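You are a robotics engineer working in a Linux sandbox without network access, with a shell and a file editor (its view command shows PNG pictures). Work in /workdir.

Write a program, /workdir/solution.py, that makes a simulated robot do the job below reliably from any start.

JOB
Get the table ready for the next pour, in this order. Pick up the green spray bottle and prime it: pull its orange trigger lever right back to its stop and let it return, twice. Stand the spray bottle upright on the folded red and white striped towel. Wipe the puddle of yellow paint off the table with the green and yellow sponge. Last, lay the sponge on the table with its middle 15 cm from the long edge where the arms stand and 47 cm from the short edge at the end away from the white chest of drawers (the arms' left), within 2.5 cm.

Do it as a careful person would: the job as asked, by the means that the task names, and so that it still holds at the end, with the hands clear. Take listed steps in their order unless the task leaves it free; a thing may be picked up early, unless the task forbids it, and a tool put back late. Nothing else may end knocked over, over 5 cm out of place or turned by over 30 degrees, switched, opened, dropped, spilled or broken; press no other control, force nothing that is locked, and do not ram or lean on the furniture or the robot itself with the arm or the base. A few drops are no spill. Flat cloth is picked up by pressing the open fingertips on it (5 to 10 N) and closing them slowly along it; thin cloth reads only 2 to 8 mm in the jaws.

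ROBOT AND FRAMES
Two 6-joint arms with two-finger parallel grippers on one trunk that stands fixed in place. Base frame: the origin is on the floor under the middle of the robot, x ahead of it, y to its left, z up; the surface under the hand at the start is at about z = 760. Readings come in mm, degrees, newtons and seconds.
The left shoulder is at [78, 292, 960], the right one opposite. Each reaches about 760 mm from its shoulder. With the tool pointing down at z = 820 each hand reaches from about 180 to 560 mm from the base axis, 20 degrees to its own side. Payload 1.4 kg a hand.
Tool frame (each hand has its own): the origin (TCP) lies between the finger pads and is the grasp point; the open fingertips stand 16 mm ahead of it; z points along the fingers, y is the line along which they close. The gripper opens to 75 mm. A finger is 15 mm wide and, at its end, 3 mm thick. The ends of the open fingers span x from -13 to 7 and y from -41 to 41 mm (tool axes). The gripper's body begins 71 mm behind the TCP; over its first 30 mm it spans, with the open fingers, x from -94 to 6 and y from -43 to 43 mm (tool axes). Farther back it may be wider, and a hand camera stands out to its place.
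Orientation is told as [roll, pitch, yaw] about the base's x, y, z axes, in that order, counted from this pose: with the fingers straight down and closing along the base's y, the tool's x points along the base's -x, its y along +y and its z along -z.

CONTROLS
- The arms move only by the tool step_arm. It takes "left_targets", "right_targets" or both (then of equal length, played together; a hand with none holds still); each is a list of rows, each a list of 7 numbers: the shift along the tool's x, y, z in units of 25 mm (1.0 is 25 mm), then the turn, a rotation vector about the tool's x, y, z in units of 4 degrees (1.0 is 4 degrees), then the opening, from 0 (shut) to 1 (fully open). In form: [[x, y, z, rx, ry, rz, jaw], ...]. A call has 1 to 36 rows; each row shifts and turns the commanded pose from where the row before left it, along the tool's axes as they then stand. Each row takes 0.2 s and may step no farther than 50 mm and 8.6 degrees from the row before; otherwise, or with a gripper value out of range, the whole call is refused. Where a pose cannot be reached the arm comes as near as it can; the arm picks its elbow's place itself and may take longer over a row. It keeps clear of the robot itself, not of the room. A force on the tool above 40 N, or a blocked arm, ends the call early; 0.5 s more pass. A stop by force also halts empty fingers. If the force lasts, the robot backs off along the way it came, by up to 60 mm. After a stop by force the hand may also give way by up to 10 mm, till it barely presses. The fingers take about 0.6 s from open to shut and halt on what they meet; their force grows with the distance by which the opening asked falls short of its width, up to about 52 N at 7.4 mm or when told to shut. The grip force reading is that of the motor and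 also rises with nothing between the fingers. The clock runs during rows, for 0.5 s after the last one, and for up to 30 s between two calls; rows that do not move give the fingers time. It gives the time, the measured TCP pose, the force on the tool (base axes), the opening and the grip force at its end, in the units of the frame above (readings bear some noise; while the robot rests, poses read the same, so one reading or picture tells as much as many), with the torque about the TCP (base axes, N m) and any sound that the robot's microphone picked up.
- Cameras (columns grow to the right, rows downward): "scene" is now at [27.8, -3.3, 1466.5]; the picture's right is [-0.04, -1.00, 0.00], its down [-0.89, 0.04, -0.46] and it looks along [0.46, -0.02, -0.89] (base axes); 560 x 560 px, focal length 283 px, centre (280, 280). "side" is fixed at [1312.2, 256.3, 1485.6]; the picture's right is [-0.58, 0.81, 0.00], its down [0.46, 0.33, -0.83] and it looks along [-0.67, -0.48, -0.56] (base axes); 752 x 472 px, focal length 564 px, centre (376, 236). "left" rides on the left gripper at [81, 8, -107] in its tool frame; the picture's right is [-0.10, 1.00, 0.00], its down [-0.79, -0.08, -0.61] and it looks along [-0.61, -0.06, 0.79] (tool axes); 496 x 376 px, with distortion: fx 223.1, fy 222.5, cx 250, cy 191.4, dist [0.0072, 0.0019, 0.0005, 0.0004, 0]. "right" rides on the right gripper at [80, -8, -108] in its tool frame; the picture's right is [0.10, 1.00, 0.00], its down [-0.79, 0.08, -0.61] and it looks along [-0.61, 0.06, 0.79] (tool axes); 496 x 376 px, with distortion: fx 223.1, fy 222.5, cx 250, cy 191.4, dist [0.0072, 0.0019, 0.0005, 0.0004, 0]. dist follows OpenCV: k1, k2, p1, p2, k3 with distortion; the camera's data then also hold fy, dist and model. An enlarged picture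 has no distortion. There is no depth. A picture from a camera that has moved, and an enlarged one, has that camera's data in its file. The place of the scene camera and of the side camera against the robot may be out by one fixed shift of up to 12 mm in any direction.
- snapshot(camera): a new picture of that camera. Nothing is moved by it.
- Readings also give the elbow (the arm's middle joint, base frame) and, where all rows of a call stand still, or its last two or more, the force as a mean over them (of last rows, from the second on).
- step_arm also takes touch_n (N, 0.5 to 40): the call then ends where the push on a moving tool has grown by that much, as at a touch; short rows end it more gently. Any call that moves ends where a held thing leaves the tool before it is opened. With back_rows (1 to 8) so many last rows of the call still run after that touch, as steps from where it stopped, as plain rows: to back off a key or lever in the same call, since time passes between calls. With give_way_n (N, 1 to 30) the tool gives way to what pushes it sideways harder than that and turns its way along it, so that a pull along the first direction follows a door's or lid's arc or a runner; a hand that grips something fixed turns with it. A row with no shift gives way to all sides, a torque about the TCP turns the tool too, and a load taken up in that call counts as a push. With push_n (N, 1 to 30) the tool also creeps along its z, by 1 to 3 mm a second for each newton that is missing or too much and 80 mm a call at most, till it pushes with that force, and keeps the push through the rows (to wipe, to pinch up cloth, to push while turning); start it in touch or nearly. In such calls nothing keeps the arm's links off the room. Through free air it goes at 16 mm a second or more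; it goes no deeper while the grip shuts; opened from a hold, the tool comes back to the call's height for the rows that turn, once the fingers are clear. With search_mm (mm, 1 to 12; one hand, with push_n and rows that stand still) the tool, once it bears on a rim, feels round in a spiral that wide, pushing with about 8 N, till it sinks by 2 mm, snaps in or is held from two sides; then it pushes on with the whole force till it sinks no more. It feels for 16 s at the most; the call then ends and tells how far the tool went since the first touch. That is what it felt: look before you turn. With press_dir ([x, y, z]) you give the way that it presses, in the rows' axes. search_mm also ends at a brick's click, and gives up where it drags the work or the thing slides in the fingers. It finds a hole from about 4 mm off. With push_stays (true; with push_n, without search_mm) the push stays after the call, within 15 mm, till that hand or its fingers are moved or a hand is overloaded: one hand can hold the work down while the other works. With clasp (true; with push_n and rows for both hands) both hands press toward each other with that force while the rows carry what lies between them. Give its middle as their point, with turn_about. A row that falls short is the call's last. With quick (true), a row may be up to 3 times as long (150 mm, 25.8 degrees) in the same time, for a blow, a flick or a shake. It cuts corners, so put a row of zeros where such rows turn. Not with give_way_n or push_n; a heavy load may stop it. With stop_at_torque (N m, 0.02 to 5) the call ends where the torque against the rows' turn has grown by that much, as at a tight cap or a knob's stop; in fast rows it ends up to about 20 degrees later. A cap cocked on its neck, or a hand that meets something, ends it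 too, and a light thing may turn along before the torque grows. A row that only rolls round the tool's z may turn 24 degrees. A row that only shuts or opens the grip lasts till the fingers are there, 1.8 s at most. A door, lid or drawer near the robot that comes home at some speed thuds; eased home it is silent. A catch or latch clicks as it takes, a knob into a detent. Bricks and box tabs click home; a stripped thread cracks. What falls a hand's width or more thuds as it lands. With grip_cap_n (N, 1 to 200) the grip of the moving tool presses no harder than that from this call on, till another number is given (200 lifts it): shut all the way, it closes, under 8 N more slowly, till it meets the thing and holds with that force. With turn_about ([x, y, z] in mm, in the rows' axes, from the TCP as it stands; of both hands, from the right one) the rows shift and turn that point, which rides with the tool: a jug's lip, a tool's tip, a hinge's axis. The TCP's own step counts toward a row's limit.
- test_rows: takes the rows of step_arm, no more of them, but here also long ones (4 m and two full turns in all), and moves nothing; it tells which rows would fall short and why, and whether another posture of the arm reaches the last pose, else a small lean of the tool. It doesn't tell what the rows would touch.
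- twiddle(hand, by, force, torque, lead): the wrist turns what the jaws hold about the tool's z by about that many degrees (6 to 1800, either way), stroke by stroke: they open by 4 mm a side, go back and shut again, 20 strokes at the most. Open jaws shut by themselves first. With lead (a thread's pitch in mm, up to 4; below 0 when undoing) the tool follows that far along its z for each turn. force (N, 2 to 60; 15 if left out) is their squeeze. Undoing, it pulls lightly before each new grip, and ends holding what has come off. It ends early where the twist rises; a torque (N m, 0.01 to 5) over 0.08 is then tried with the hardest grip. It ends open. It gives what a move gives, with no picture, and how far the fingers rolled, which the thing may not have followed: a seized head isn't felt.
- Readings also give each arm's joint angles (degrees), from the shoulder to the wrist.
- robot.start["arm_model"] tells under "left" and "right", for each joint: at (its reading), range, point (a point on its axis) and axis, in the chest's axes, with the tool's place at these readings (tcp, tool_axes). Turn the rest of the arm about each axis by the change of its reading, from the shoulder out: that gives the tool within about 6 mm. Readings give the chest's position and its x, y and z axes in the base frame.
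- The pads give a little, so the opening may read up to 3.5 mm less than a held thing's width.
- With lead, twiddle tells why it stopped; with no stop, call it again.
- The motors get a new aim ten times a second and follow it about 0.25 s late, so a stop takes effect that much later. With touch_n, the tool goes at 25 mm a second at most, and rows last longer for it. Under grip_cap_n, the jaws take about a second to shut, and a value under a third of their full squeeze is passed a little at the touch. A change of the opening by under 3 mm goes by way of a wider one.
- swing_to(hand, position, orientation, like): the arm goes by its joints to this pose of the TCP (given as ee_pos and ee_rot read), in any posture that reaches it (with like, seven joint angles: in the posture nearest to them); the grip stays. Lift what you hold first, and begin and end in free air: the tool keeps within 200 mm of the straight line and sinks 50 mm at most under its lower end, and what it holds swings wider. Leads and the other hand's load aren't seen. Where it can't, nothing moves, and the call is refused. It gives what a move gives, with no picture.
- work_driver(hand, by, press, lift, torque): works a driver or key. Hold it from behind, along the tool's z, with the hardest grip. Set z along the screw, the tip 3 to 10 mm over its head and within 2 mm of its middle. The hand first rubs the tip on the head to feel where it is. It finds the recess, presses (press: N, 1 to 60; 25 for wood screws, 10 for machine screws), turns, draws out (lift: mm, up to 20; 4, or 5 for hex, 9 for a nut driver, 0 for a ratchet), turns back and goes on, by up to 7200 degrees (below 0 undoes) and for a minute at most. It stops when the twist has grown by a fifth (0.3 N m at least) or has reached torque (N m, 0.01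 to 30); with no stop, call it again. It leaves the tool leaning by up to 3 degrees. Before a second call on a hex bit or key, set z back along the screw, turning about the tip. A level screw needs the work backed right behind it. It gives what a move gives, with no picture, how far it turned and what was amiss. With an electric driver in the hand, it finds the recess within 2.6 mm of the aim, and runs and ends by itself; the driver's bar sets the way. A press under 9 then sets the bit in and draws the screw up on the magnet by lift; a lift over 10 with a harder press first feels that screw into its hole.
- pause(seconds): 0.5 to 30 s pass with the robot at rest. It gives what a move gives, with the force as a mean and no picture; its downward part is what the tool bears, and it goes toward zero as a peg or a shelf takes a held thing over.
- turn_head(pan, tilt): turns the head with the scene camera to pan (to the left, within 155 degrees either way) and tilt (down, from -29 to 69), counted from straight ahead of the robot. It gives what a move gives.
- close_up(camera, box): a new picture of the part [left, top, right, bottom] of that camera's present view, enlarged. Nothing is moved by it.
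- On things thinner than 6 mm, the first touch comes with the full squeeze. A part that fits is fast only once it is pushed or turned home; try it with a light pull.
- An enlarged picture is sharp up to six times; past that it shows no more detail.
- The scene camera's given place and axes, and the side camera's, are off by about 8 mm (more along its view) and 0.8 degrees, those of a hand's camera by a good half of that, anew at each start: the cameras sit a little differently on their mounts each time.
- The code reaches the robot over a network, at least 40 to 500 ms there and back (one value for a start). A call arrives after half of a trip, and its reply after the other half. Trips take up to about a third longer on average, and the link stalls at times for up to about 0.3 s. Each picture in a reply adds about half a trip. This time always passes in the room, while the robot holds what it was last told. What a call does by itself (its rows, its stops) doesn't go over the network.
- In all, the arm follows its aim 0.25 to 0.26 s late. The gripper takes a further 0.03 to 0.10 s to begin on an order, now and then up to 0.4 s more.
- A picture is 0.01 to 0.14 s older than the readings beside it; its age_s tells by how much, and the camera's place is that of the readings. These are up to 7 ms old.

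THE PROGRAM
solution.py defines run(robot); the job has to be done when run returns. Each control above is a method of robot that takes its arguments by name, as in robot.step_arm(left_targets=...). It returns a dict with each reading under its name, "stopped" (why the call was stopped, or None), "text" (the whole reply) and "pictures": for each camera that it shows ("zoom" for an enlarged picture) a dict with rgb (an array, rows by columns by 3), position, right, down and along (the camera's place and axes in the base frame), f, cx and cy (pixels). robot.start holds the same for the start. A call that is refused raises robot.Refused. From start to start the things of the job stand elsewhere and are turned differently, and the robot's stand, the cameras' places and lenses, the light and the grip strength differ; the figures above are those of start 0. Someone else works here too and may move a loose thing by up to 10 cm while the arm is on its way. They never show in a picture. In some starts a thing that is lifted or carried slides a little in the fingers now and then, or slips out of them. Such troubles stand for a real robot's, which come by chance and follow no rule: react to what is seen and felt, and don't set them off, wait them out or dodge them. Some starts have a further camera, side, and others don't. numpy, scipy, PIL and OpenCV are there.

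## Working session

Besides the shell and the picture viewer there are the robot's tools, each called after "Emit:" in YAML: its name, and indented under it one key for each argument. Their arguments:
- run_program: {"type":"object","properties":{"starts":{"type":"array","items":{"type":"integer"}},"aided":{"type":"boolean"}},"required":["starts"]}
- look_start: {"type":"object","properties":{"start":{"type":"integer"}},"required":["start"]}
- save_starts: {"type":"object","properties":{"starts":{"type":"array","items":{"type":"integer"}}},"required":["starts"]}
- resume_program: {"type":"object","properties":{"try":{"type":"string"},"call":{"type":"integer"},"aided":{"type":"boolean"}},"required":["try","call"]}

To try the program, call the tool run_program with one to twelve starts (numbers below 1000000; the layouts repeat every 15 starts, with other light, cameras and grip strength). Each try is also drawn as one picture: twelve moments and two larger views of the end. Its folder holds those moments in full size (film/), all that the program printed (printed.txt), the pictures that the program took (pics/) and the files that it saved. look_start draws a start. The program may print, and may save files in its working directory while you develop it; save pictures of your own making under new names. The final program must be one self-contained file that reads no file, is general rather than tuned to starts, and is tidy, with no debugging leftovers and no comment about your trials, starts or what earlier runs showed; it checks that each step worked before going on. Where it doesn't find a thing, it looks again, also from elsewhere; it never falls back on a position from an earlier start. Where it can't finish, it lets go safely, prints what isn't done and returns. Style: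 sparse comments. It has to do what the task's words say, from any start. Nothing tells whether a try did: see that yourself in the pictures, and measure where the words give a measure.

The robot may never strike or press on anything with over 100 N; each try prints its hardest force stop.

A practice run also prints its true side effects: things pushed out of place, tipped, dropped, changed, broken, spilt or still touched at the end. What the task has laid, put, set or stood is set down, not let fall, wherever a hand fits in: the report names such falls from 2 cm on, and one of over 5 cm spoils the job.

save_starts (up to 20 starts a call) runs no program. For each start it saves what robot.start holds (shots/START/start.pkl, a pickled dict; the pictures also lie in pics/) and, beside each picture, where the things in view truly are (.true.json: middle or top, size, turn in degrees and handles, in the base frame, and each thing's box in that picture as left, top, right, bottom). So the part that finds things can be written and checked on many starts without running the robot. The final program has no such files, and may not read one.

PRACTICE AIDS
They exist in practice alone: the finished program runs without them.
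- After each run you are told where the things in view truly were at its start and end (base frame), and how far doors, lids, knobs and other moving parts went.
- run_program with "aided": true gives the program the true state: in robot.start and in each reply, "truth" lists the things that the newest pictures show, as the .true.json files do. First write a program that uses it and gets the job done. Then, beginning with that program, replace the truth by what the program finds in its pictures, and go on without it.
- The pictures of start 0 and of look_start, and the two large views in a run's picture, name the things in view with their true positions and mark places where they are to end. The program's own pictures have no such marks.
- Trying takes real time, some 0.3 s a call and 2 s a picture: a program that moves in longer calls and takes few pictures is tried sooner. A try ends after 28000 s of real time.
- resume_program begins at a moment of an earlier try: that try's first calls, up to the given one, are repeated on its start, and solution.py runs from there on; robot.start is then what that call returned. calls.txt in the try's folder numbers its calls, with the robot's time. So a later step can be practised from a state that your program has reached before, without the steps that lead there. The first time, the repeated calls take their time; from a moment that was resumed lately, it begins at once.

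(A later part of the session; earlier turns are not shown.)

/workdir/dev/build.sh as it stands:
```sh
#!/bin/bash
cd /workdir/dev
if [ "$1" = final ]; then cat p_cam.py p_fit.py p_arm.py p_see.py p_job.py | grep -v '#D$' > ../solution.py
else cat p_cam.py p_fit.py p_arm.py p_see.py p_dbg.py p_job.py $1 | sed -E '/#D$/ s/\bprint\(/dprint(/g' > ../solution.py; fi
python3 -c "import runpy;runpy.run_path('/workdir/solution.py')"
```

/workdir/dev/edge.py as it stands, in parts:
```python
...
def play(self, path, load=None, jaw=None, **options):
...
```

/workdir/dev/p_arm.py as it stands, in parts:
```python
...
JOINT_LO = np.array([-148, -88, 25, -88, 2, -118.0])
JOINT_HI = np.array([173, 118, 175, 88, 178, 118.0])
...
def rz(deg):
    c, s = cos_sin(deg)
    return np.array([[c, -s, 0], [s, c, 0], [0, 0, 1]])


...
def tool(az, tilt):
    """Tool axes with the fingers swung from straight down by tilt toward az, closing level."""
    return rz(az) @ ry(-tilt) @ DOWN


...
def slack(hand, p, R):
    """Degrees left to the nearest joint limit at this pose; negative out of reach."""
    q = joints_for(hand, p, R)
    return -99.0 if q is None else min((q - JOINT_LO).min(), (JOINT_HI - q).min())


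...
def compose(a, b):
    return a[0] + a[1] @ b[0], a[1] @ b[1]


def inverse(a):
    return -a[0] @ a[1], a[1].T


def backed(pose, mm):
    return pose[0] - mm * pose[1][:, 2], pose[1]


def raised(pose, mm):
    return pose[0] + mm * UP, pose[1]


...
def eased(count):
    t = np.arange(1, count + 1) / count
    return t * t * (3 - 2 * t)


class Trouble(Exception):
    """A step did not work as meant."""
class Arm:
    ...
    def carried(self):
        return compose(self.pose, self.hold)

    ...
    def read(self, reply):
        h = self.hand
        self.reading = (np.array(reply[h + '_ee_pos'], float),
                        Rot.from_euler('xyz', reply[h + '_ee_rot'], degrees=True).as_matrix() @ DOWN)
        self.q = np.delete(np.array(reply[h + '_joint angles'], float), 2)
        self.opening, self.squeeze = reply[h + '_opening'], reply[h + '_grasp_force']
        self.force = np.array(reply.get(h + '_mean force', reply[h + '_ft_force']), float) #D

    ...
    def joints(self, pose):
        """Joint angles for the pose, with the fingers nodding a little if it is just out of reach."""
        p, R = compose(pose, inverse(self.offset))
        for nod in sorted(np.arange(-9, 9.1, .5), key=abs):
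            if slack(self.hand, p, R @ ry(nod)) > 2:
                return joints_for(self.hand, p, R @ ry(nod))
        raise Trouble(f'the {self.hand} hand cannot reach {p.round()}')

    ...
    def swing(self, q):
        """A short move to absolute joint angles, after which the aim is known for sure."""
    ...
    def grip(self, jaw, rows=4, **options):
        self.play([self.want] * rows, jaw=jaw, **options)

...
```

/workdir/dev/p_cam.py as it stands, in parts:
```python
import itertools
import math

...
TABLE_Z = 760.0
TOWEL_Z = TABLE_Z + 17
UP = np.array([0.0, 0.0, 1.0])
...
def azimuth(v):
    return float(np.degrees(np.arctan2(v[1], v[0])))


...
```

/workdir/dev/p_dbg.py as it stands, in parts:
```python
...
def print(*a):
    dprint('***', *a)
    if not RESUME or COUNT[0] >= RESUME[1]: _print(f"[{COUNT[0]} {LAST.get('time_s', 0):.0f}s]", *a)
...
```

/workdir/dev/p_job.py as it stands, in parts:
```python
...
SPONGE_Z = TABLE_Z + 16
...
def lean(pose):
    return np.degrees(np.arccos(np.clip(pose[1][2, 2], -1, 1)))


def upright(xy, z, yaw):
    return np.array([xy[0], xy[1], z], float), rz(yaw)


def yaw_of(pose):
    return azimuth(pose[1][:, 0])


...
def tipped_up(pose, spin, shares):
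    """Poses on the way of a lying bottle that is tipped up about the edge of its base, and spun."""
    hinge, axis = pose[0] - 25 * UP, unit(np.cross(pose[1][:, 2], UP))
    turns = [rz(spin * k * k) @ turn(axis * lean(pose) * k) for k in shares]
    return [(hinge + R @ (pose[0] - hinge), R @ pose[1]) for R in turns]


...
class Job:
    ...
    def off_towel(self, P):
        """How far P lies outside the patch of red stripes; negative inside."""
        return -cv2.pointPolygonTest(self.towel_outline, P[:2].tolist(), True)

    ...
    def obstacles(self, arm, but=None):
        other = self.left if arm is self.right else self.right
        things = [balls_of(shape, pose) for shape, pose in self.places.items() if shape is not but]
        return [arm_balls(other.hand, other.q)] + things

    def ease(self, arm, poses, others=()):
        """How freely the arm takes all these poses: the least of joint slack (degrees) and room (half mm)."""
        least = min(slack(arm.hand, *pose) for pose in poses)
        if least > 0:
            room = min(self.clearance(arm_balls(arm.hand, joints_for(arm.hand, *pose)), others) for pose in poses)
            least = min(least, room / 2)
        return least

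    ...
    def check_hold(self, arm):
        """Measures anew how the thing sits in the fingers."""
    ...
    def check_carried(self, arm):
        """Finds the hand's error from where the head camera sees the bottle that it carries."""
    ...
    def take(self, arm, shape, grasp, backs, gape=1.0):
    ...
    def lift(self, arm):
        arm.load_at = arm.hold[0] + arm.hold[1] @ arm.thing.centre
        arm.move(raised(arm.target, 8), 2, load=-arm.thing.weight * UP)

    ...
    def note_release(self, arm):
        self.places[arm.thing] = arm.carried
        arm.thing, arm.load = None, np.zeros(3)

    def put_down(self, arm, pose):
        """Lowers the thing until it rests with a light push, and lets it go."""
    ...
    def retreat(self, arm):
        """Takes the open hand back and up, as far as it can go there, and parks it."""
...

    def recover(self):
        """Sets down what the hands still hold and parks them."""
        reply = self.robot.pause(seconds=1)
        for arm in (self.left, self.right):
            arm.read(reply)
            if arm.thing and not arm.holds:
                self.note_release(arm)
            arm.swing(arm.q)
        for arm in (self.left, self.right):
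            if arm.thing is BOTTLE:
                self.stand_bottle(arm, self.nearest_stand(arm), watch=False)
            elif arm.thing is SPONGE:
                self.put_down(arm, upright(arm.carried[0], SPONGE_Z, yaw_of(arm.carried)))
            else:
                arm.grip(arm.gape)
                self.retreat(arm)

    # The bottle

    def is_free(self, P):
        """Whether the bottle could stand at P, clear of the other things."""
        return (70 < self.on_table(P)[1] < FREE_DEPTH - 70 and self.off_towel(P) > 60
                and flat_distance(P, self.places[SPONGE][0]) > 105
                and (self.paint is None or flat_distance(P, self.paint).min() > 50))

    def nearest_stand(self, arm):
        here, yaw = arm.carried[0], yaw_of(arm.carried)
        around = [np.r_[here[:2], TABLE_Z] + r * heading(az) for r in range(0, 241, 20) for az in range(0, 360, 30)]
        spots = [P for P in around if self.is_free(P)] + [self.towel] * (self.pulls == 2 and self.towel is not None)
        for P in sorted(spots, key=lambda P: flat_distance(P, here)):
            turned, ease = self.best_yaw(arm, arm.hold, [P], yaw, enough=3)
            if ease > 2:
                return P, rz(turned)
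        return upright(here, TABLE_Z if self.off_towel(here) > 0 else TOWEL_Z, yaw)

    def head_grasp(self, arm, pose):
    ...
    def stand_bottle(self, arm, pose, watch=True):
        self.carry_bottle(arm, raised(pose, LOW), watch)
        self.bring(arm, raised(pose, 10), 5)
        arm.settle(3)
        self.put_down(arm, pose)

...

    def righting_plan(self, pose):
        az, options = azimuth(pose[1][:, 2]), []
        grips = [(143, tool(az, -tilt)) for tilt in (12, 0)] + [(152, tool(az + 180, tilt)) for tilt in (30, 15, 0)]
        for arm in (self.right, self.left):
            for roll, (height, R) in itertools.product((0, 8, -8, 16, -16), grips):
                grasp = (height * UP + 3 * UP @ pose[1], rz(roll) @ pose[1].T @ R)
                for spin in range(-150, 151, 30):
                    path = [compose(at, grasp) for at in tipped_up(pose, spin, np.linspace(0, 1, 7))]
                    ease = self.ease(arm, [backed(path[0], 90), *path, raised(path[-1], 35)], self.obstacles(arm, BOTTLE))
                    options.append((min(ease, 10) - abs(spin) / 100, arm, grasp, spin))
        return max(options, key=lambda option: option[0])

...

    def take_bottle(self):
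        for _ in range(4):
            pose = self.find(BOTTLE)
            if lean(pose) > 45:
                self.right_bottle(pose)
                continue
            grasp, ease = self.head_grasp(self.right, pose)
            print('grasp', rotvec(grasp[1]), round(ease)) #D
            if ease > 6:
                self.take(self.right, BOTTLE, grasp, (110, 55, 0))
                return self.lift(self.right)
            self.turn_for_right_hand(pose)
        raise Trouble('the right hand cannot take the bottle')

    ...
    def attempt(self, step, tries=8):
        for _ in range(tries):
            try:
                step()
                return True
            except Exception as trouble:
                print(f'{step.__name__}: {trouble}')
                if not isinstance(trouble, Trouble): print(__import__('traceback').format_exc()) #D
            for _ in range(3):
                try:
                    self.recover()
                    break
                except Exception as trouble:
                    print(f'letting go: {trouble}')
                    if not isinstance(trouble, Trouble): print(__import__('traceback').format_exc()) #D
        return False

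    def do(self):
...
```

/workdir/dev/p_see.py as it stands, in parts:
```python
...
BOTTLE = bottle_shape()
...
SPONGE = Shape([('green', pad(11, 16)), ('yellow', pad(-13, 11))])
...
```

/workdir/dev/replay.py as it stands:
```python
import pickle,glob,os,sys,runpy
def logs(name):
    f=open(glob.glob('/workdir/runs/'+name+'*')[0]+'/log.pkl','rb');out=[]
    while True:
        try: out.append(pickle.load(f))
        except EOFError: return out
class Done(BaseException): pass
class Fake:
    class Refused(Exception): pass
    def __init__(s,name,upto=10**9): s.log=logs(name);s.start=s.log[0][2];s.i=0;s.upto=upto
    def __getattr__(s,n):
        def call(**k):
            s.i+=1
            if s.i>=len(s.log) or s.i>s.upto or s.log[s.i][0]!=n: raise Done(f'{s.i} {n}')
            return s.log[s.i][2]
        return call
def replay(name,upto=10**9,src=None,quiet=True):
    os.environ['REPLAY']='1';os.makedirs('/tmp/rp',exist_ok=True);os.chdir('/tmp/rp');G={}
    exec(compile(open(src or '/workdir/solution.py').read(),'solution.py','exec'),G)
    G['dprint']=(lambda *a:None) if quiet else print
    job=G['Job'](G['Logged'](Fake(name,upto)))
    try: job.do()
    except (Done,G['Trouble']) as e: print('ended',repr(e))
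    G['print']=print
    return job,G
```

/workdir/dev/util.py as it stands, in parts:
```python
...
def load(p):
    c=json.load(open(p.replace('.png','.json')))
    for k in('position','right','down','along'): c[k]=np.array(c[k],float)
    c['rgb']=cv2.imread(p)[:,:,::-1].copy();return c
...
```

```bash
cd /workdir/dev; cat p_see.py; cat p_dbg.py
```

```text
def tube(z0, z1, r):
    return np.vstack([ring(z0, r, r, n=16), ring(z1, r, r, n=16)])


def pad(z0, z1):
    t = np.radians(np.arange(11.25, 360, 22.5))
    xy = np.c_[np.sign(np.cos(t)) * 38.8 + 8.2 * np.cos(t), np.sign(np.sin(t)) * 24 + 8.2 * np.sin(t)]
    return [(x, y, z) for x, y in xy for z in (z0, z1)]


def bottle_shape(pull=0.0):
    """Origin under the neck, x toward the nozzle; pull is the trigger's angle."""
    pivot = np.array([35.5, 0, 203])

    def lever(profile):
        return pivot + (slab(profile, 6.6) - pivot) @ ry(pull).T

    body = [ring(0, 36.2, 21.3, 2.6), ring(5, 40.2, 25.3, 2.6), ring(80, 40.2, 25.3, 2.6),
            ring(100, 31.7, 20.5, 2.6), ring(128, 17.3, 16.1, 2.3), ring(137, 13.1, 13.1)]
    return Shape([('green', np.vstack(body)),
                  ('green', tube(135, 162, 13.1)),
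                  ('orange', tube(162, 180, 16.2)),
                  ('orange', tube(180, 192, 10.4)),
                  (None, slab([(-20, 191), (10, 191), (44.2, 200), (44.2, 225), (-20, 225)], 12.5)),
                  (None, slab([(-20, 191), (-34, 186), (-39, 189), (-28, 221), (-20, 225)], 12.5)),
                  ('orange', slab([(44.2, 205.7), (57, 205.7), (57, 220.2), (44.2, 220.2)], 7.6)),
                  ('orange', lever([(38.4, 203), (30.1, 203), (46, 175.2), (39.7, 175.2)])),
                  ('orange', lever([(46, 175.2), (39.7, 175.2), (43.3, 156), (38, 156)]))])


def finger_shape():
    end = np.array([(5.8, 37.5, 16), (-6, 37.5, 16), (5.8, 39.9, 16), (-6, 39.9, 16), (-12, 37.5, 0), (6, 37.5, 0),
                    (6, 43, 0), (-30.4, 37.5, -16), (6, 37.5, -16), (6, 45.9, -16)])
    root = np.array([(-30.4, 37.5, -15), (6, 37.5, -15), (6, 45.9, -15), (-71, 36, -35), (6, 36, -35), (6, 66, -35)])
    return Shape([(colour, V * [1, side, 1]) for colour, V in (('dark', end), (None, root)) for side in (1, -1)])


BOTTLE = bottle_shape()
BOTTLE.stances = [(np.zeros(3), np.eye(3))] + [(25.5 * UP, rx(roll)) for roll in (90, -90)]
BOTTLE.middle, BOTTLE.radius, BOTTLE.name = np.array([0, 0, 112.0]), 125, 'bottle'
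BOTTLE.balls = np.array([(0, 0, 40, 42), (0, 0, 95, 36), (0, 0, 150, 20), (35, 0, 190, 35), (-15, 0, 207, 28)], float)
BOTTLE.squeeze, BOTTLE.widths = 200, (20, 36)
BOTTLE.weight, BOTTLE.centre = 5.7, np.array([0, 0, 70.0])
SPONGE = Shape([('green', pad(11, 16)), ('yellow', pad(-13, 11))])
SPONGE.stances = [(16 * UP, np.eye(3)), (16 * UP, rx(180)), (33 * UP, rx(90))]
SPONGE.middle, SPONGE.radius, SPONGE.name = np.zeros(3), 62, 'sponge'
SPONGE.balls = np.array([(x, y, 0, 22) for x in (-30, 0, 30) for y in (-15, 15)], float)
SPONGE.squeeze, SPONGE.widths = 12, (15, 66)
SPONGE.weight, SPONGE.centre = .2, np.zeros(3)
FINGERS = finger_shape()


def middle(shape, pose):
    return pose[0] + pose[1] @ shape.middle


def calibrate_hand(view, p, R):
    """A hand camera's mounting error, from its own open fingers; also how well they fitted."""
    img = cv2.GaussianBlur(view.rgb.astype('f4'), (0, 0), .7)
    uv = view.project(p + np.array([[-15, y, z] for y in (-45, 45) for z in (-25, -20, -15)]) @ R.T).astype(int)
    d = img - np.median(img[uv[:, 1], uv[:, 0]], 0)
    maps = {'dark': ramp(np.maximum(d.mean(-1), 0) + 1.5 * np.ptp(d, axis=-1), 45, 25)}
    (o, _), share = fit_pose(FINGERS, view, (p, R), (4, 4, 4, .01, .01, .01), (18, 14, 8, 5, 3), view.pos, maps=maps)
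    return np.r_[(p - o) @ view.axes, 0, 0, 0], share


def in_work_area(P):
    return (P[..., 0] > 130) & (np.hypot(P[..., 0], P[..., 1]) < 860) & (abs(P[..., 1]) < 560)


def window(view, P, radius_mm, mm_per_px):
    """The part of the picture round P, resampled to a given scale, as a view of its own."""
    k = view.depth(P) / view.f[0] / mm_per_px
    side = int(2 * radius_mm / mm_per_px)
    part = view.moved(view.pos, view.axes)
    origin = view.project(P) * k - side / 2
    M = np.array([[k, 0, (k - 1) / 2 - origin[0]], [0, k, (k - 1) / 2 - origin[1]]])
    source = cv2.GaussianBlur(view.rgb, (0, 0), .35 / k) if k < .8 else view.rgb
    part.rgb = cv2.warpAffine(source, M, (side, side), flags=cv2.INTER_LINEAR)
    part.f, part.c, part.size = view.f * k, view.c * k - origin, np.array([side, side])
    return part


def best_slide(shape, view, maps, pose, roam):
    """How well the thing's colours can be laid on the picture, and by what shift in pixels."""
    wide = view.moved(view.pos, view.axes)
    wide.c, wide.size = view.c + roam, view.size + 2 * roam
    drawn, score = shape.draw(wide, pose), np.zeros((2 * roam + 1,) * 2)
    for name, weight in (('green', 1.0), ('orange', .5), ('yellow', .4)):
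        mask = np.array([0] + [colour == name for colour, _, _ in shape.parts], 'f4')[drawn]
        if mask.sum() > 4:
            halo = cv2.dilate(mask, np.ones((7, 7), 'u1')) - mask
            score += weight * cv2.matchTemplate(mask / mask.sum() - .8 * halo / (halo.sum() + 1), maps[name], cv2.TM_CCORR)
    return score.max(), roam - np.array(np.unravel_index(score.argmax(), score.shape))[::-1]


def match_near(shape, view, P, poses, roam):
    """Of the poses, each free to slide on the table by roam, the one that best matches the picture."""
    part = window(view, P, shape.radius * 1.3 + roam / 2, 2.5)
    maps = colours(part)
    (score, slide), pose = max(((best_slide(shape, part, maps, pose, int(roam / 2.5)), pose) for pose in poses),
                               key=lambda match: match[0][0])
    centre = middle(shape, pose)
    return score, (pose[0] + part.on_plane(part.project(centre) + slide, centre[2]) - centre, pose[1])


def follow(shape, view, pose, pivot, spread):
    """The pose of a thing that is expected within a spread (mm, degrees); also how well it fits."""
    maps, depth = colours(view), view.depth(pivot)
    roam = int(2.5 * max(spread[:3]) * view.f[0] / depth) + 4
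    slide = best_slide(shape, view, maps, pose, roam)[1] * depth / view.f
    fits = [fit_pose(shape, view, pose, spread, (14, 10, 7, 5, 4, 3), pivot, guess, maps)
            for guess in (None, np.r_[view.axes[:, :2] @ slide, 0, 0, 0])]
    return max(fits, key=lambda fit: fit[1])


def resting_poses(shape, view, uv, floor, step):
    poses = []
    for lift, R0 in shape.stances:
        for yaw in range(0, 360, step):
            R = rz(yaw) @ R0
            poses.append((view.on_plane(uv, floor + (lift + R @ shape.middle)[2]) - R @ shape.middle, R))
    return poses


def candidates(shape, view):
    """Likely resting poses of the thing in a wide view, the best first."""
    maps = colours(view)
    mask = maps['green'] > .5
    if shape is SPONGE:
        mask |= maps['yellow'] > .5
    count, _, stats, centres = cv2.connectedComponentsWithStats(mask.astype('u1'))
    found = []
    for i in range(1, count):
        P = view.on_plane(centres[i], TABLE_Z + 30)
        if in_work_area(P) and 500 < stats[i, 4] * (view.depth(P) / view.f[0]) ** 2 < 30000:
            found.append(match_near(shape, view, P, resting_poses(shape, view, centres[i], TABLE_Z, 20), 80))
    return [pose for score, pose in sorted(found, key=lambda f: -f[0]) if score > .3]


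def fit_resting(shape, view, pose, floor):
    """The exact pose of a resting thing in a close view."""
    P = middle(shape, pose)
    _, pose = match_near(shape, view, P, resting_poses(shape, view, view.project(P), floor, 12), 30)
    lean = .05 if abs(pose[1][2, 2]) > .9 and floor == TABLE_Z else 2
    return fit_pose(shape, view, pose, (15, 15, .5, lean, lean, 15), (16, 12, 8, 5, 4), middle(shape, pose))


def trigger_angle(view, pose):
    orange = colours(view)['orange']

    def overlap(angle):
        lever = bottle_shape(angle).draw(view, pose) == len(BOTTLE.parts)
        return orange[lever].mean() if lever.any() else 0

    return max(range(-4, 27, 2), key=overlap)


def top_view(view, img, z, mm_per_px, x_range, y_range):
    X, Y = np.meshgrid(np.arange(*x_range, mm_per_px), np.arange(*y_range, mm_per_px))
    P = np.stack([X, Y, np.full(X.shape, z)], -1)
    uv = view.project(P)
    return P, sample(img, uv) * view.inside(uv, 1)


def balanced(view):
    """The picture in floats, scaled so that the table top reads 1, 1, 1."""
    img = view.rgb.astype('f4')
    flat = img[::3, ::3].reshape(-1, 3)
    plain = flat[(np.ptp(flat, axis=1) < .3 * flat.max(1)) & (flat.max(1) < 245)]
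    return img / np.median(plain[plain.sum(1) >= np.percentile(plain.sum(1), 75)], 0)


def red_stripes(view):
    """A map of the table's places, and which of them show the towel's red."""
    r, g, b = cv2.split(balanced(view))
    red = ramp((r - g) / (r + .1), .06, .2) * (abs(g - b) < .4 * (r - g)) * (r > .35)
    P, red = top_view(view, red, (TABLE_Z + TOWEL_Z) / 2, 2.0, (100, 900), (-650, 650))
    return P, (red > .4) & in_work_area(P)


def find_towel(view):
    """The middle of the patch of red stripes, how much of a whole towel it makes, and its points."""
    P, red = red_stripes(view)
    count, labels = cv2.connectedComponents(cv2.morphologyEx(red.astype('u1'), cv2.MORPH_CLOSE, np.ones((19, 19), 'u1')))
    best = (None, 0.0, None)
    for patch in (labels == i for i in range(1, count)):
        points = P[patch & red]
        if len(points) > 100 and .12 < red[patch].mean() < .7:
            centre, sides, _ = cv2.minAreaRect(points[:, :2].astype('f4'))
            if max(sides) < 200 and min(sides) / 150 > best[1]:
                best = (np.r_[centre, TOWEL_Z], min(sides) / 150, points)
    return best


def yellow_tinge(view):
    """Which pixels of a close view of the table are even a little more yellow than the rest."""
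    r, g, b = cv2.split(cv2.GaussianBlur(view.rgb.astype('f4'), (0, 0), 1.5))
    level = (r + g) / 2
    tinge = (level - b) / (level + 15)
    return ramp(tinge - np.median(tinge), .07, .11) * (level > .6 * np.median(level))


def paint_marks(view, yellow, near, radius, hidden):
    """Yellow blobs on the table round a place, largest first, as points 1.5 mm apart."""
    for shape, pose in hidden:
        grow = 2 * int(5 * view.f[0] / view.depth(pose[0])) + 3
        yellow[cv2.dilate(shape.draw(view, pose), np.ones((grow, grow), 'u1')) > 0] = 0
    P, seen = top_view(view, yellow, TABLE_Z + 1, 1.5, near[0] + np.array([-radius, radius]), near[1] + np.array([-radius, radius]))
    count, labels = cv2.connectedComponents(((seen > .5) & in_work_area(P)).astype('u1'))
    return sorted((P[labels == i] for i in range(1, count)), key=len, reverse=True)


def find_table(views):
    """The table's near left corner and the heading of its near long edge (to the right), or None."""
    masks = []
    for view in views:
        img = balanced(view)
        level = img.mean(-1)
        like = ((np.ptp(img, axis=-1) < .07 * level) & (level > .62)) | (level > 1.15)
        masks.append(like.astype('f4'))

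    def edge_score(base, along, inward, offsets):
        P = base + offsets[:, None, None] * inward + along[None]
        total = 0
        for view, mask in zip(views, masks):
            def table(depths):
                uv = view.project(P[None] + np.array(depths)[:, None, None, None] * inward)
                return np.where(view.inside(uv, 2), sample(mask, uv, 0), np.nan)
            total = np.fmax(total, table((5, 20, 45, 80)).min(0) * (1 - table((-8, -20, -40)).max(0)))
        return total.sum(1)

    base, best = TABLE_Z * UP, (0, None, None)
    for yaw in np.arange(-160, -19, 1.5):
        offsets = np.arange(20, 460, 6.0)
        score = edge_score(base, np.arange(-700, 1200, 25.0)[:, None] * heading(yaw), heading(yaw + 90), offsets)
        best = max(best, (score.max(), yaw, offsets[score.argmax()]), key=lambda b: b[0])
    support, yaw, offset = best
    if support < 10:
        return None
    base = base + offset * heading(yaw + 90)
    offsets = np.arange(-1100, 0, 4.0)
    score = edge_score(base, np.arange(10, 720, 10.0)[:, None] * heading(yaw + 90), heading(yaw), offsets)
    return refine_table(views, base + offsets[score.argmax()] * heading(yaw), yaw) if score.max() >= 10 else None


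def behind_plate(view, P):
    Q = view.on_plane(view.project(P), PLATE['z'])
    return (Q[..., 0] < PLATE['front'] + 5) & (abs(Q[..., 1]) < PLATE['half'] + 5)


def refine_table(views, corner, yaw):
    """Fits the corner to the places where the top's brightness first drops, going outward."""
    across, rims = np.arange(32, -30, -1.0), []
    for along, inward, length in ((yaw, yaw + 90, 1500), (yaw + 90, yaw, 600)):
        P = corner + np.arange(20, length, 8.0)[:, None, None] * heading(along) + across[:, None] * heading(inward)
        rim = []
        for view in views:
            level = sample(balanced(view).mean(-1), view.project(P))
            top = np.median(level[:, :10], axis=1)
            k = (level < .89 * top[:, None]).argmax(1)
            found = P[np.arange(len(k)), k]
            keep = (top > .55) & (k > 10) & view.inside(view.project(P), 2).all(1) & ~behind_plate(view, found - 8 * heading(inward))
            rim.append(found[keep])
        rims.append(np.vstack(rim))

    def misfit(x):
        at = np.r_[x[:2], TABLE_Z]
        return np.r_[(rims[0] - at) @ heading(x[2] + 90), (rims[1] - at) @ heading(x[2])]

    x = robust_fit(misfit, np.r_[corner[:2], yaw], np.array([10, 10, 1.0]), (8, 4, 2, 2))
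    return np.r_[x[:2], TABLE_Z], x[2]

import pickle, os, time
np.set_printoptions(precision=1, suppress=True, linewidth=170)
LAST = {}
RESUME = None
COUNT = [0]
class Logged:
    def __init__(self, robot):
        self.robot, self.start, self.Refused = robot, robot.start, robot.Refused
        self.past = []
        if RESUME and not os.environ.get('REPLAY'):
            f = open(f'/workdir/runs/{RESUME[0]}/log.pkl', 'rb')
            self.past = [pickle.load(f) for _ in range(RESUME[1] + 1)]
            self.start = self.past.pop(0)[2]
        self.f = open('log.pkl', 'wb') if not os.environ.get('REPLAY') else None
        self.put(('start', {}, dict(self.start)))
    def put(self, x):
        LAST.update(x[2])
        if self.f: pickle.dump(x, self.f); self.f.flush()
    def __getattr__(self, name):
        def call(**k):
            if self.past:
                n, _, r = self.past.pop(0); assert n == name, (n, name, COUNT)
            else: r = getattr(self.robot, name)(**k)
            COUNT[0] += 1
            self.put((name, k, r))
            if r.get('stopped'): dprint('STOPPED', COUNT[0], r['text'][:400])
            return r
        return call
_print = print
def dprint(*a):
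    with open('dbg.txt', 'a') as f: _print(f"[{COUNT[0]} {LAST.get('time_s', 0):.0f}s]", *a, file=f)
def print(*a):
    dprint('***', *a)
    if not RESUME or COUNT[0] >= RESUME[1]: _print(f"[{COUNT[0]} {LAST.get('time_s', 0):.0f}s]", *a)
def show(shape, v, pose):
    im = v.rgb.copy()
    if pose is not None:
        P, N, names = shape.outline(v, pose, 2)
        for p in v.project(pose[0] + P @ pose[1].T): cv2.circle(im, (int(p[0]), int(p[1])), 1, (255, 0, 255), -1)
    cv2.putText(im, str(COUNT[0]), (5, 25), 0, .9, (255, 255, 0), 2)
    os.makedirs('ov', exist_ok=True); cv2.imwrite(f'ov/{COUNT[0]:03d}.jpg', im[:, :, ::-1])
def T(name): return next((t for t in LAST.get('truth') or [] if t['name'] == name), None)
def truth(shape, *poses):
    t = T('small spray bottle' if shape is BOTTLE else 'sponge')
    if t: dprint('     truth-mine', *[np.array(t['centre']) - p[0] - p[1] @ ([9, 0, 112.4] if shape is BOTTLE else [0, 0, 0]) for p in poses], 'tilt', t.get('tilt'), [round(float(lean(p)), 1) for p in poses])
def trig():
    t = T('small spray bottle trigger')
    if t: dprint('     trigger', t['now'])
```

```bash
cd /workdir/dev; cat edge.py; cat summ.py; ls ../runs | tail -12; for s in 2 7; do echo == $s; cat ../runs/016_start$s/printed.txt | cut -c1-170 | head -14; done; python3 - <<'E'
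import pickle
f=open('/workdir/runs/016_start7/log.pkl','rb')
s=pickle.load(f)[2]
m=s['arm_model']['right']
print([ (j['range']) for j in (m['joints'] if 'joints' in m else m)] if not isinstance(m,dict) or 'joints' in m else m.keys())
E
```

```text
# practice only: emulated slack grip over the towel's edge
import random
RNG = random.Random(int.from_bytes(os.urandom(4), 'big'))
_play, STATE = Arm.play, {'n': 0}
def play(self, path, load=None, jaw=None, **options):
    job = STATE.get('job')
    if self.thing is BOTTLE and jaw is None and self.jaw == 0 and len(path) > 3 and STATE['n'] < 2 and self.gape == 1:
        offs = [job.off_towel(compose(compose(pose_at(self.hand, q), self.offset), self.hold)[0]) for q in path]
        STATE.setdefault('at', RNG.uniform(0, 35))
        if offs[0] > STATE['at'] >= offs[-1]:
            STATE['n'] += 1
            k = max(0, next(i for i, o in enumerate(offs) if o <= STATE['at']) )
            print('EMULATED slip at', round(STATE.pop('at')), np.round(offs))
            step = self.robot.step_arm
            def slack_step(**kw):
                for r in kw[self.hand + '_targets'][k:]: r[6] = 28 / 75
                return step(**kw)
            self.robot.step_arm = slack_step
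            try: return _play(self, path, load, jaw, **options)
            finally: del self.robot.step_arm
    return _play(self, path, load, jaw, **options)
Arm.play = play
def prime(self):
    STATE['job'] = self
    self.find(BOTTLE); self.find_paint(); self.pulls = 2
Job.prime = prime
Job.wipe = Job.lay_sponge = lambda self: None
import sys,glob,os,re
for d in sorted(sum((glob.glob('/workdir/runs/'+a+'_*') for a in sys.argv[1:]),[]),key=lambda d:(d.split('_')[0],int(d.split('start')[1]))):
    T=open(d+'/dbg.txt').read()
    tr=re.findall(r'\]   trigger (\S+) (\S+) (\S+)',T)
    st=[float(x) for x in re.findall(r'steer .* (\S+)\n',T)]
    hb=[float(x) for x in re.findall(r'hold \w+ 2\d\.\d \d\d\.\d .* (\S+)\n',T)]
    hs=[float(x) for x in re.findall(r'hold \w+ [345]\d\.\d .* (\S+)\n',T)]
    ca=[float(x) for x in re.findall(r'carried .* (\S+)\n',T)]
    mn=lambda v:min(v) if v else None
    print(os.path.basename(d),'trig',[t[0]+'/'+t[1][:2] for t in tr],'steer',mn(st),'holdB',mn(hb),'holdS',mn(hs),'carried',mn(ca),'rubs',T.count(' rub '),'travel',mn([int(x) for x in re.findall(r'travel \w+ \d (\S+)',T)]),'off',[x[:4] for x in re.findall(r'sponge off (\S+)',T)])
015_start33
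015_start34
015_start35
015_start36
015_start37
015_start38
016_start0
016_start2
016_start3
016_start5
016_start7
016_start9
== 2
[63 72s] EMULATED slip at 10 [32. 25. 16.  9.  7.]
[64 75s] stand_on_towel: the bottle has slipped out
[91 120s] stand_on_towel: the left hand cannot reach [345.  -3. 910.]
[94 124s] letting go: the left hand cannot reach [375.   8. 915.]
[97 128s] letting go: the left hand cannot reach [375.   8. 915.]
[100 131s] letting go: the left hand cannot reach [376.   9. 915.]
[121 163s] stand_on_towel: the left hand cannot reach [339.   5. 914.]
[124 167s] letting go: the left hand cannot reach [363.  18. 910.]
[127 170s] letting go: the left hand cannot reach [364.  18. 910.]
[130 174s] letting go: the left hand cannot reach [364.  18. 910.]
[194 284s] stand_on_towel: the left arm was stopped: stopped in row 29 (left hand): the held thing left the tool; the commanded pose is now the measured one
[209 303s] stand_on_towel: the bottle lies where neither hand can stand it up
[219 318s] stand_on_towel: the bottle lies where neither hand can stand it up
[229 333s] stand_on_towel: the bottle lies where neither hand can stand it up
== 7
[68 78s] EMULATED slip at 8 [ 12.   6.  -2.  -8. -10.]
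[69 81s] stand_on_towel: the bottle has slipped out
[99 137s] stand_on_towel: the left hand cannot reach [ 381. -106.  909.]
[100 139s] letting go: it found no way there; nothing moved
[101 141s] letting go: it found no way there; nothing moved
[102 143s] letting go: it found no way there; nothing moved
[111 159s] stand_on_towel: the bottle is not to be seen
[112 165s] letting go: it found no way there; nothing moved
[113 167s] letting go: it found no way there; nothing moved
[114 169s] letting go: it found no way there; nothing moved
[123 183s] stand_on_towel: the bottle is not to be seen
[124 189s] letting go: it found no way there; nothing moved
[125 191s] letting go: it found no way there; nothing moved
[126 193s] letting go: it found no way there; nothing moved
dict_keys(['at', 'range', 'point', 'axis', 'slides', 'tcp', 'tool_axes'])
```

```bash
cd /workdir/dev; python3 - <<'E'
import pickle,numpy as np
f=open('/workdir/runs/016_start7/log.pkl','rb')
s=pickle.load(f)[2]
print(s['arm_model']['right']['range'], s['arm_model']['left']['range'])
E
for s in 2 7; do echo == $s; grep -n -A14 righting ../runs/016_start$s/dbg.txt | grep -v settle | cut -c1-150 | head -22; done; cat cov.py; cat stress.py
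```

```text
[[-148.0, 173.0], [-88.0, 118.0], [0.0, 0.0], [2.0, 175.0], [-88.0, 88.0], [2.0, 178.0], [-118.0, 118.0]] [[-148.0, 173.0], [-88.0, 118.0], [0.0, 0.0], [2.0, 175.0], [-88.0, 88.0], [2.0, 178.0], [-118.0, 118.0]]
== 2
73:[78 91s] righting 9.4 left [ -0.6   2.9 151.9] -60
74-[79 103s]   travel left 2 33
75-[81 109s]   steer left bottle [ 0.1 -4.6  8. ] [  0.4 -12.6  -0.3] 0.86
77-[83 112s]   steer left bottle [ 6.8 -1.3  2. ] [ 0.1 -0.3 -0.3] 0.72
78-[83 112s]   miss 45 [2.  6.7 1.3]
80-[85 113s]   steer left bottle [0.3 0.9 1. ] [-0.   0.1  0.1] 0.78
81-[85 113s]   miss 45 [0.7 0.4 1.2]
83-[87 116s]   steer left bottle [ 5.2 -1.8 -1.1] [ 4.6 -0.4 -2.6] 0.61
84-[87 116s]   miss 0 [1.1 4.7 2.9]
86-[89 118s]   steer left bottle [ 0.6 -0.7  0.3] [ 1.1  0.6 -0.2] 0.61
87-[89 118s]   miss 0 [0.8 0.1 0.5]
--
99:[105 131s] righting 9.4 left [ -0.7   2.9 151.8] -60
100-[106 144s]   travel left 3 -2
101-[109 150s]   steer left bottle [-15.7  -0.7   7.9] [-3.1  3.6  7.2] 0.89
103-[111 152s]   steer left bottle [ 2.9 -1.3 -4. ] [-1.4 -0.1 -0.6] 0.82
104-[111 152s]   miss 45 [1.7 3.  4.6]
107-[114 155s]   steer left bottle [2.2 1.5 0.9] [-0.  -0.2 -0. ] 0.8
108-[114 155s]   miss 45 [0.9 1.2 0.9]
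110-[116 157s]   steer left bottle [ 3.3 -1.7 -3.2] [ 4.9 -0.8 -2.8] 0.63
111-[116 157s]   miss 0 [1.2 4.5 3.1]
--
== 7
84:[83 97s] righting 4.038136448583242 left [ -0.   -3.  142.7] -30
85-[84 108s]   travel left 2 35
86-[86 114s]   steer left bottle [  9.1 -16.8  12.2] [-0.7 -3.7  1.6] 0.92
88-[88 116s]   steer left bottle [-0.8 -0.3 -0.4] [-0.2 -0.3  0.2] 0.84
89-[88 116s]   miss 45 [0.1 0.5 1.7]
94-[93 122s]   steer left bottle [ 0.6  1.2 -1.1] [-1.   0.3  0. ] 0.71
95-[93 122s]   miss 0 [1.8 1.1 1.8]
96-[95 125s]   hold left 28.8 59.6 [ -0.8  -4.7 141.2] [0.3 0.4 0.5] 0.76
97-[95 125s]      truth-mine [ 0.9 -0.2 -3.1] tilt 95 [95.9]
98-[97 133s]   hold left 28.1 54.4 [ -1.3  -6.9 142.7] [-0.5 17.  -0.1] 0.5
from replay import *
import numpy as np,time
job,G=replay('014_start21',14)
globals().update(G)
job.places.pop(BOTTLE,None)
for base in [(450,0),(400,-100),(450,-170),(550,-130),(330,0),(330,-100),(520,60)]:
    out=[];t=time.time()
    for az in range(0,360,30):
        R=rz(az+90)@rx(90)
        pose=(np.r_[base,785.5],R)
        w,arm,grasp,spin=job.righting_plan(pose)
        out.append(f"{azimuth(R[:,2]):.0f}:{w:.0f}{arm.hand[0]}{'ab'[int(grasp[0][2]>150)]}{spin}")
    print(base,' '.join(out),round((time.time()-t)/12,1))

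# practice only: emulated slack grips and wrong beliefs, to exercise the recovery
import random
RNG = random.Random(int.from_bytes(os.urandom(4), 'big'))
P_SLIP, MAX_SLIPS, P_MOVE = .07, 3, .5
_play, STATE = Arm.play, {'bottle': 0, 'sponge': 0, 'moved': set()}
def play(self, path, load=None, jaw=None, **options):
    if self.thing and jaw is None and self.jaw == 0 and len(path) > 4 and STATE[self.thing.name] < MAX_SLIPS - (self.thing is SPONGE) and RNG.random() < P_SLIP:
        STATE[self.thing.name] += 1
        k = RNG.randrange(0, len(path) - 2)
        t = T('small spray bottle' if self.thing is BOTTLE else 'sponge')
        print('EMULATED slip', self.thing.name, t and t['centre'], 'off towel', round(STATE['job'].off_towel(self.carried[0])))
        step = self.robot.step_arm
        def slack_step(**kw):
            rows = kw[self.hand + '_targets']
            for r in rows[k:]: r[6] = (28 if self.thing is BOTTLE else 69) / 75
            return step(**kw)
        self.robot.step_arm = slack_step
        try: return _play(self, path, load, jaw, **options)
        finally:
            del self.robot.step_arm
            if self.thing is SPONGE: self.jaw = 0.0
    return _play(self, path, load, jaw, **options)
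Arm.play = play
_find, _stand = Job.find, Job.stand_on_towel
def find(self, shape):
    STATE['job'] = self
    pose = _find(self, shape)
    import sys
    if sys._getframe(1).f_code.co_name in ('take_bottle', 'take_sponge') and shape.name not in STATE['moved']:
        STATE['moved'].add(shape.name)
        if RNG.random() < P_MOVE:
            d = RNG.uniform(20, 100) * heading(RNG.uniform(0, 360))
            print('EMULATED move', shape.name, d)
            pose = self.places[shape] = (pose[0] + d, pose[1])
    return pose
Job.find = find
def stand_on_towel(self):
    if 'towel' not in STATE['moved']:
        STATE['moved'].add('towel')
        d = RNG.uniform(30, 100) * heading(RNG.uniform(0, 360))
        if RNG.random() < P_MOVE * .6:
            print('EMULATED move towel', d)
            self.towel, self.towel_outline = self.towel + d, (self.towel_outline + d[:2]).astype('f4')
    return _stand(self)
Job.stand_on_towel = stand_on_towel
```

```bash
cd /workdir/dev; cp p_job.py p_job_v2.py; cp p_arm.py p_arm_v2.py; python3 - <<'E'
import re
s=open('p_job.py').read()
def rep(a,b):
    global s
    assert s.count(a)==1,(s.count(a),a)
    s=s.replace(a,b)

rep('''        least = min(slack(arm.hand, *pose) for pose in poses)
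''','''        poses = [compose(pose, inverse(arm.offset)) for pose in poses]
        least = min(slack(arm.hand, *pose) for pose in poses)
''')

a=s.index('    def recover(self):'); b=s.index('    # The bottle\n')
s=s[:a]+'''    def lower_here(self, arm):
        o, R = arm.carried
        ground = TABLE_Z if self.off_towel(o) > 0 else TOWEL_Z
        self.put_down(arm, raised((o, R), ground - o[2] - (arm.thing.corners @ R[2]).min()))

    def set_aside(self, arm):
        if arm.thing is SPONGE:
            self.put_down(arm, upright(arm.carried[0], SPONGE_Z, yaw_of(arm.carried)))
        elif lean(arm.carried) < 35:
            self.stand_bottle(arm, self.nearest_stand(arm), watch=False)
        else:
            self.lower_here(arm)

    def free_hands(self, set_down):
        reply = self.robot.pause(seconds=1)
        for arm in (self.left, self.right):
            arm.read(reply)
            if arm.thing and not arm.holds:
                self.note_release(arm)
            arm.swing(np.clip(arm.q, JOINT_LO + 3, JOINT_HI - 3))
        for arm in (self.left, self.right):
            if arm.thing:
                set_down(arm)
            arm.grip(arm.gape)
            self.retreat(arm)

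    def recover(self):
        """Sets down what the hands still hold and parks them, in ever plainer ways if need be."""
        for set_down in (self.set_aside, self.set_aside, self.lower_here, self.note_release):
            try:
                self.free_hands(set_down)
                return True
            except Exception as trouble:
                print(f'letting go: {trouble}')
                if not isinstance(trouble, Trouble): print(__import__('traceback').format_exc()) #D
        return False

'''+s[b:]

rep('''            for _ in range(3):
                try:
                    self.recover()
                    break
                except Exception as trouble:
                    print(f'letting go: {trouble}')
                    if not isinstance(trouble, Trouble): print(__import__('traceback').format_exc()) #D
        return False
''','''            if not self.recover():
                break
        return False
''')

rep('''        return upright(here, TABLE_Z if self.off_towel(here) > 0 else TOWEL_Z, yaw)
''','''        raise Trouble('there is no free place for the bottle')
''')

a=s.index('    def righting_plan(self, pose):'); b=s.index('    def take_bottle(self):')
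s=s[:a]+'''    def tipping_spin(self, arm, pose, grasp):
        """How freely the arm can tip up the lying bottle at best, and the spin for that."""
        def worth(spin):
            path = [compose(at, grasp) for at in tipped_up(pose, spin, np.linspace(0, 1, 7))]
            ease = self.ease(arm, [backed(path[0], 90), *path, raised(path[-1], 35)], self.obstacles(arm, BOTTLE))
            return min(ease, 20) - abs(spin) / 100

        return max((worth(spin), spin) for spin in range(-150, 151, 30))

    def right_bottle(self, pose):
        """Takes the lying bottle by its neck, tips it up and stands it on a free place."""
        az = azimuth(pose[1][:, 2])
        grips = [(143, tool(az, -tilt)) for tilt in (12, 0)] + [(152, tool(az + 180, tilt)) for tilt in (30, 15, 0)]
        options = [(arm, (height * UP + 3 * UP @ pose[1], rz(roll) @ pose[1].T @ R))
                   for arm in (self.right, self.left) for roll in (0, 8, -8, 16, -16) for height, R in grips]
        arm, grasp = max(options, key=lambda option: self.tipping_spin(option[0], pose, option[1])[0])
        print('righting', arm.hand, grasp[0], self.tipping_spin(arm, pose, grasp)) #D
        if self.tipping_spin(arm, pose, grasp)[0] < -2:
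            raise Trouble('the bottle lies where neither hand can stand it up')
        self.take(arm, BOTTLE, grasp, (90, 45, 0), gape=.68)
        pose = compose(arm.target, arm.hold)
        path = tipped_up(pose, self.tipping_spin(arm, pose, inverse(arm.hold))[1], eased(36))
        print('righting now', self.tipping_spin(arm, pose, inverse(arm.hold))) #D
        arm.play([arm.joints(compose(at, inverse(arm.hold))) for at in path])
        self.check_hold(arm)
        self.check_carried(arm)
        self.lift(arm)
        self.stand_bottle(arm, self.nearest_stand(arm))

'''+s[b:]
open('p_job.py','w').write(s)
s=open('p_cam.py').read()
s=s.replace('import itertools\n','')
open('p_cam.py','w').write(s)
s=open('p_arm.py').read()
print(s.count('itertools'))
E
grep -n itertools p_*.py | grep -v _v; ./build.sh edge.py; cat replay.py; ls ../shots | head -40 | tr '\n' ' '
```

```text
0
import pickle,glob,os,sys,runpy
def logs(name):
    f=open(glob.glob('/workdir/runs/'+name+'*')[0]+'/log.pkl','rb');out=[]
    while True:
        try: out.append(pickle.load(f))
        except EOFError: return out
class Done(BaseException): pass
class Fake:
    class Refused(Exception): pass
    def __init__(s,name,upto=10**9): s.log=logs(name);s.start=s.log[0][2];s.i=0;s.upto=upto
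    def __getattr__(s,n):
        def call(**k):
            s.i+=1
            if s.i>=len(s.log) or s.i>s.upto or s.log[s.i][0]!=n: raise Done(f'{s.i} {n}')
            return s.log[s.i][2]
        return call
def replay(name,upto=10**9,src=None,quiet=True):
    os.environ['REPLAY']='1';os.makedirs('/tmp/rp',exist_ok=True);os.chdir('/tmp/rp');G={}
    exec(compile(open(src or '/workdir/solution.py').read(),'solution.py','exec'),G)
    G['dprint']=(lambda *a:None) if quiet else print
    job=G['Job'](G['Logged'](Fake(name,upto)))
    try: job.do()
    except (Done,G['Trouble']) as e: print('ended',repr(e))
    G['print']=print
    return job,G
0 1 10 11 12 13 14 15 16 17 18 19 2 3 4 5 6 7 8 9 
```

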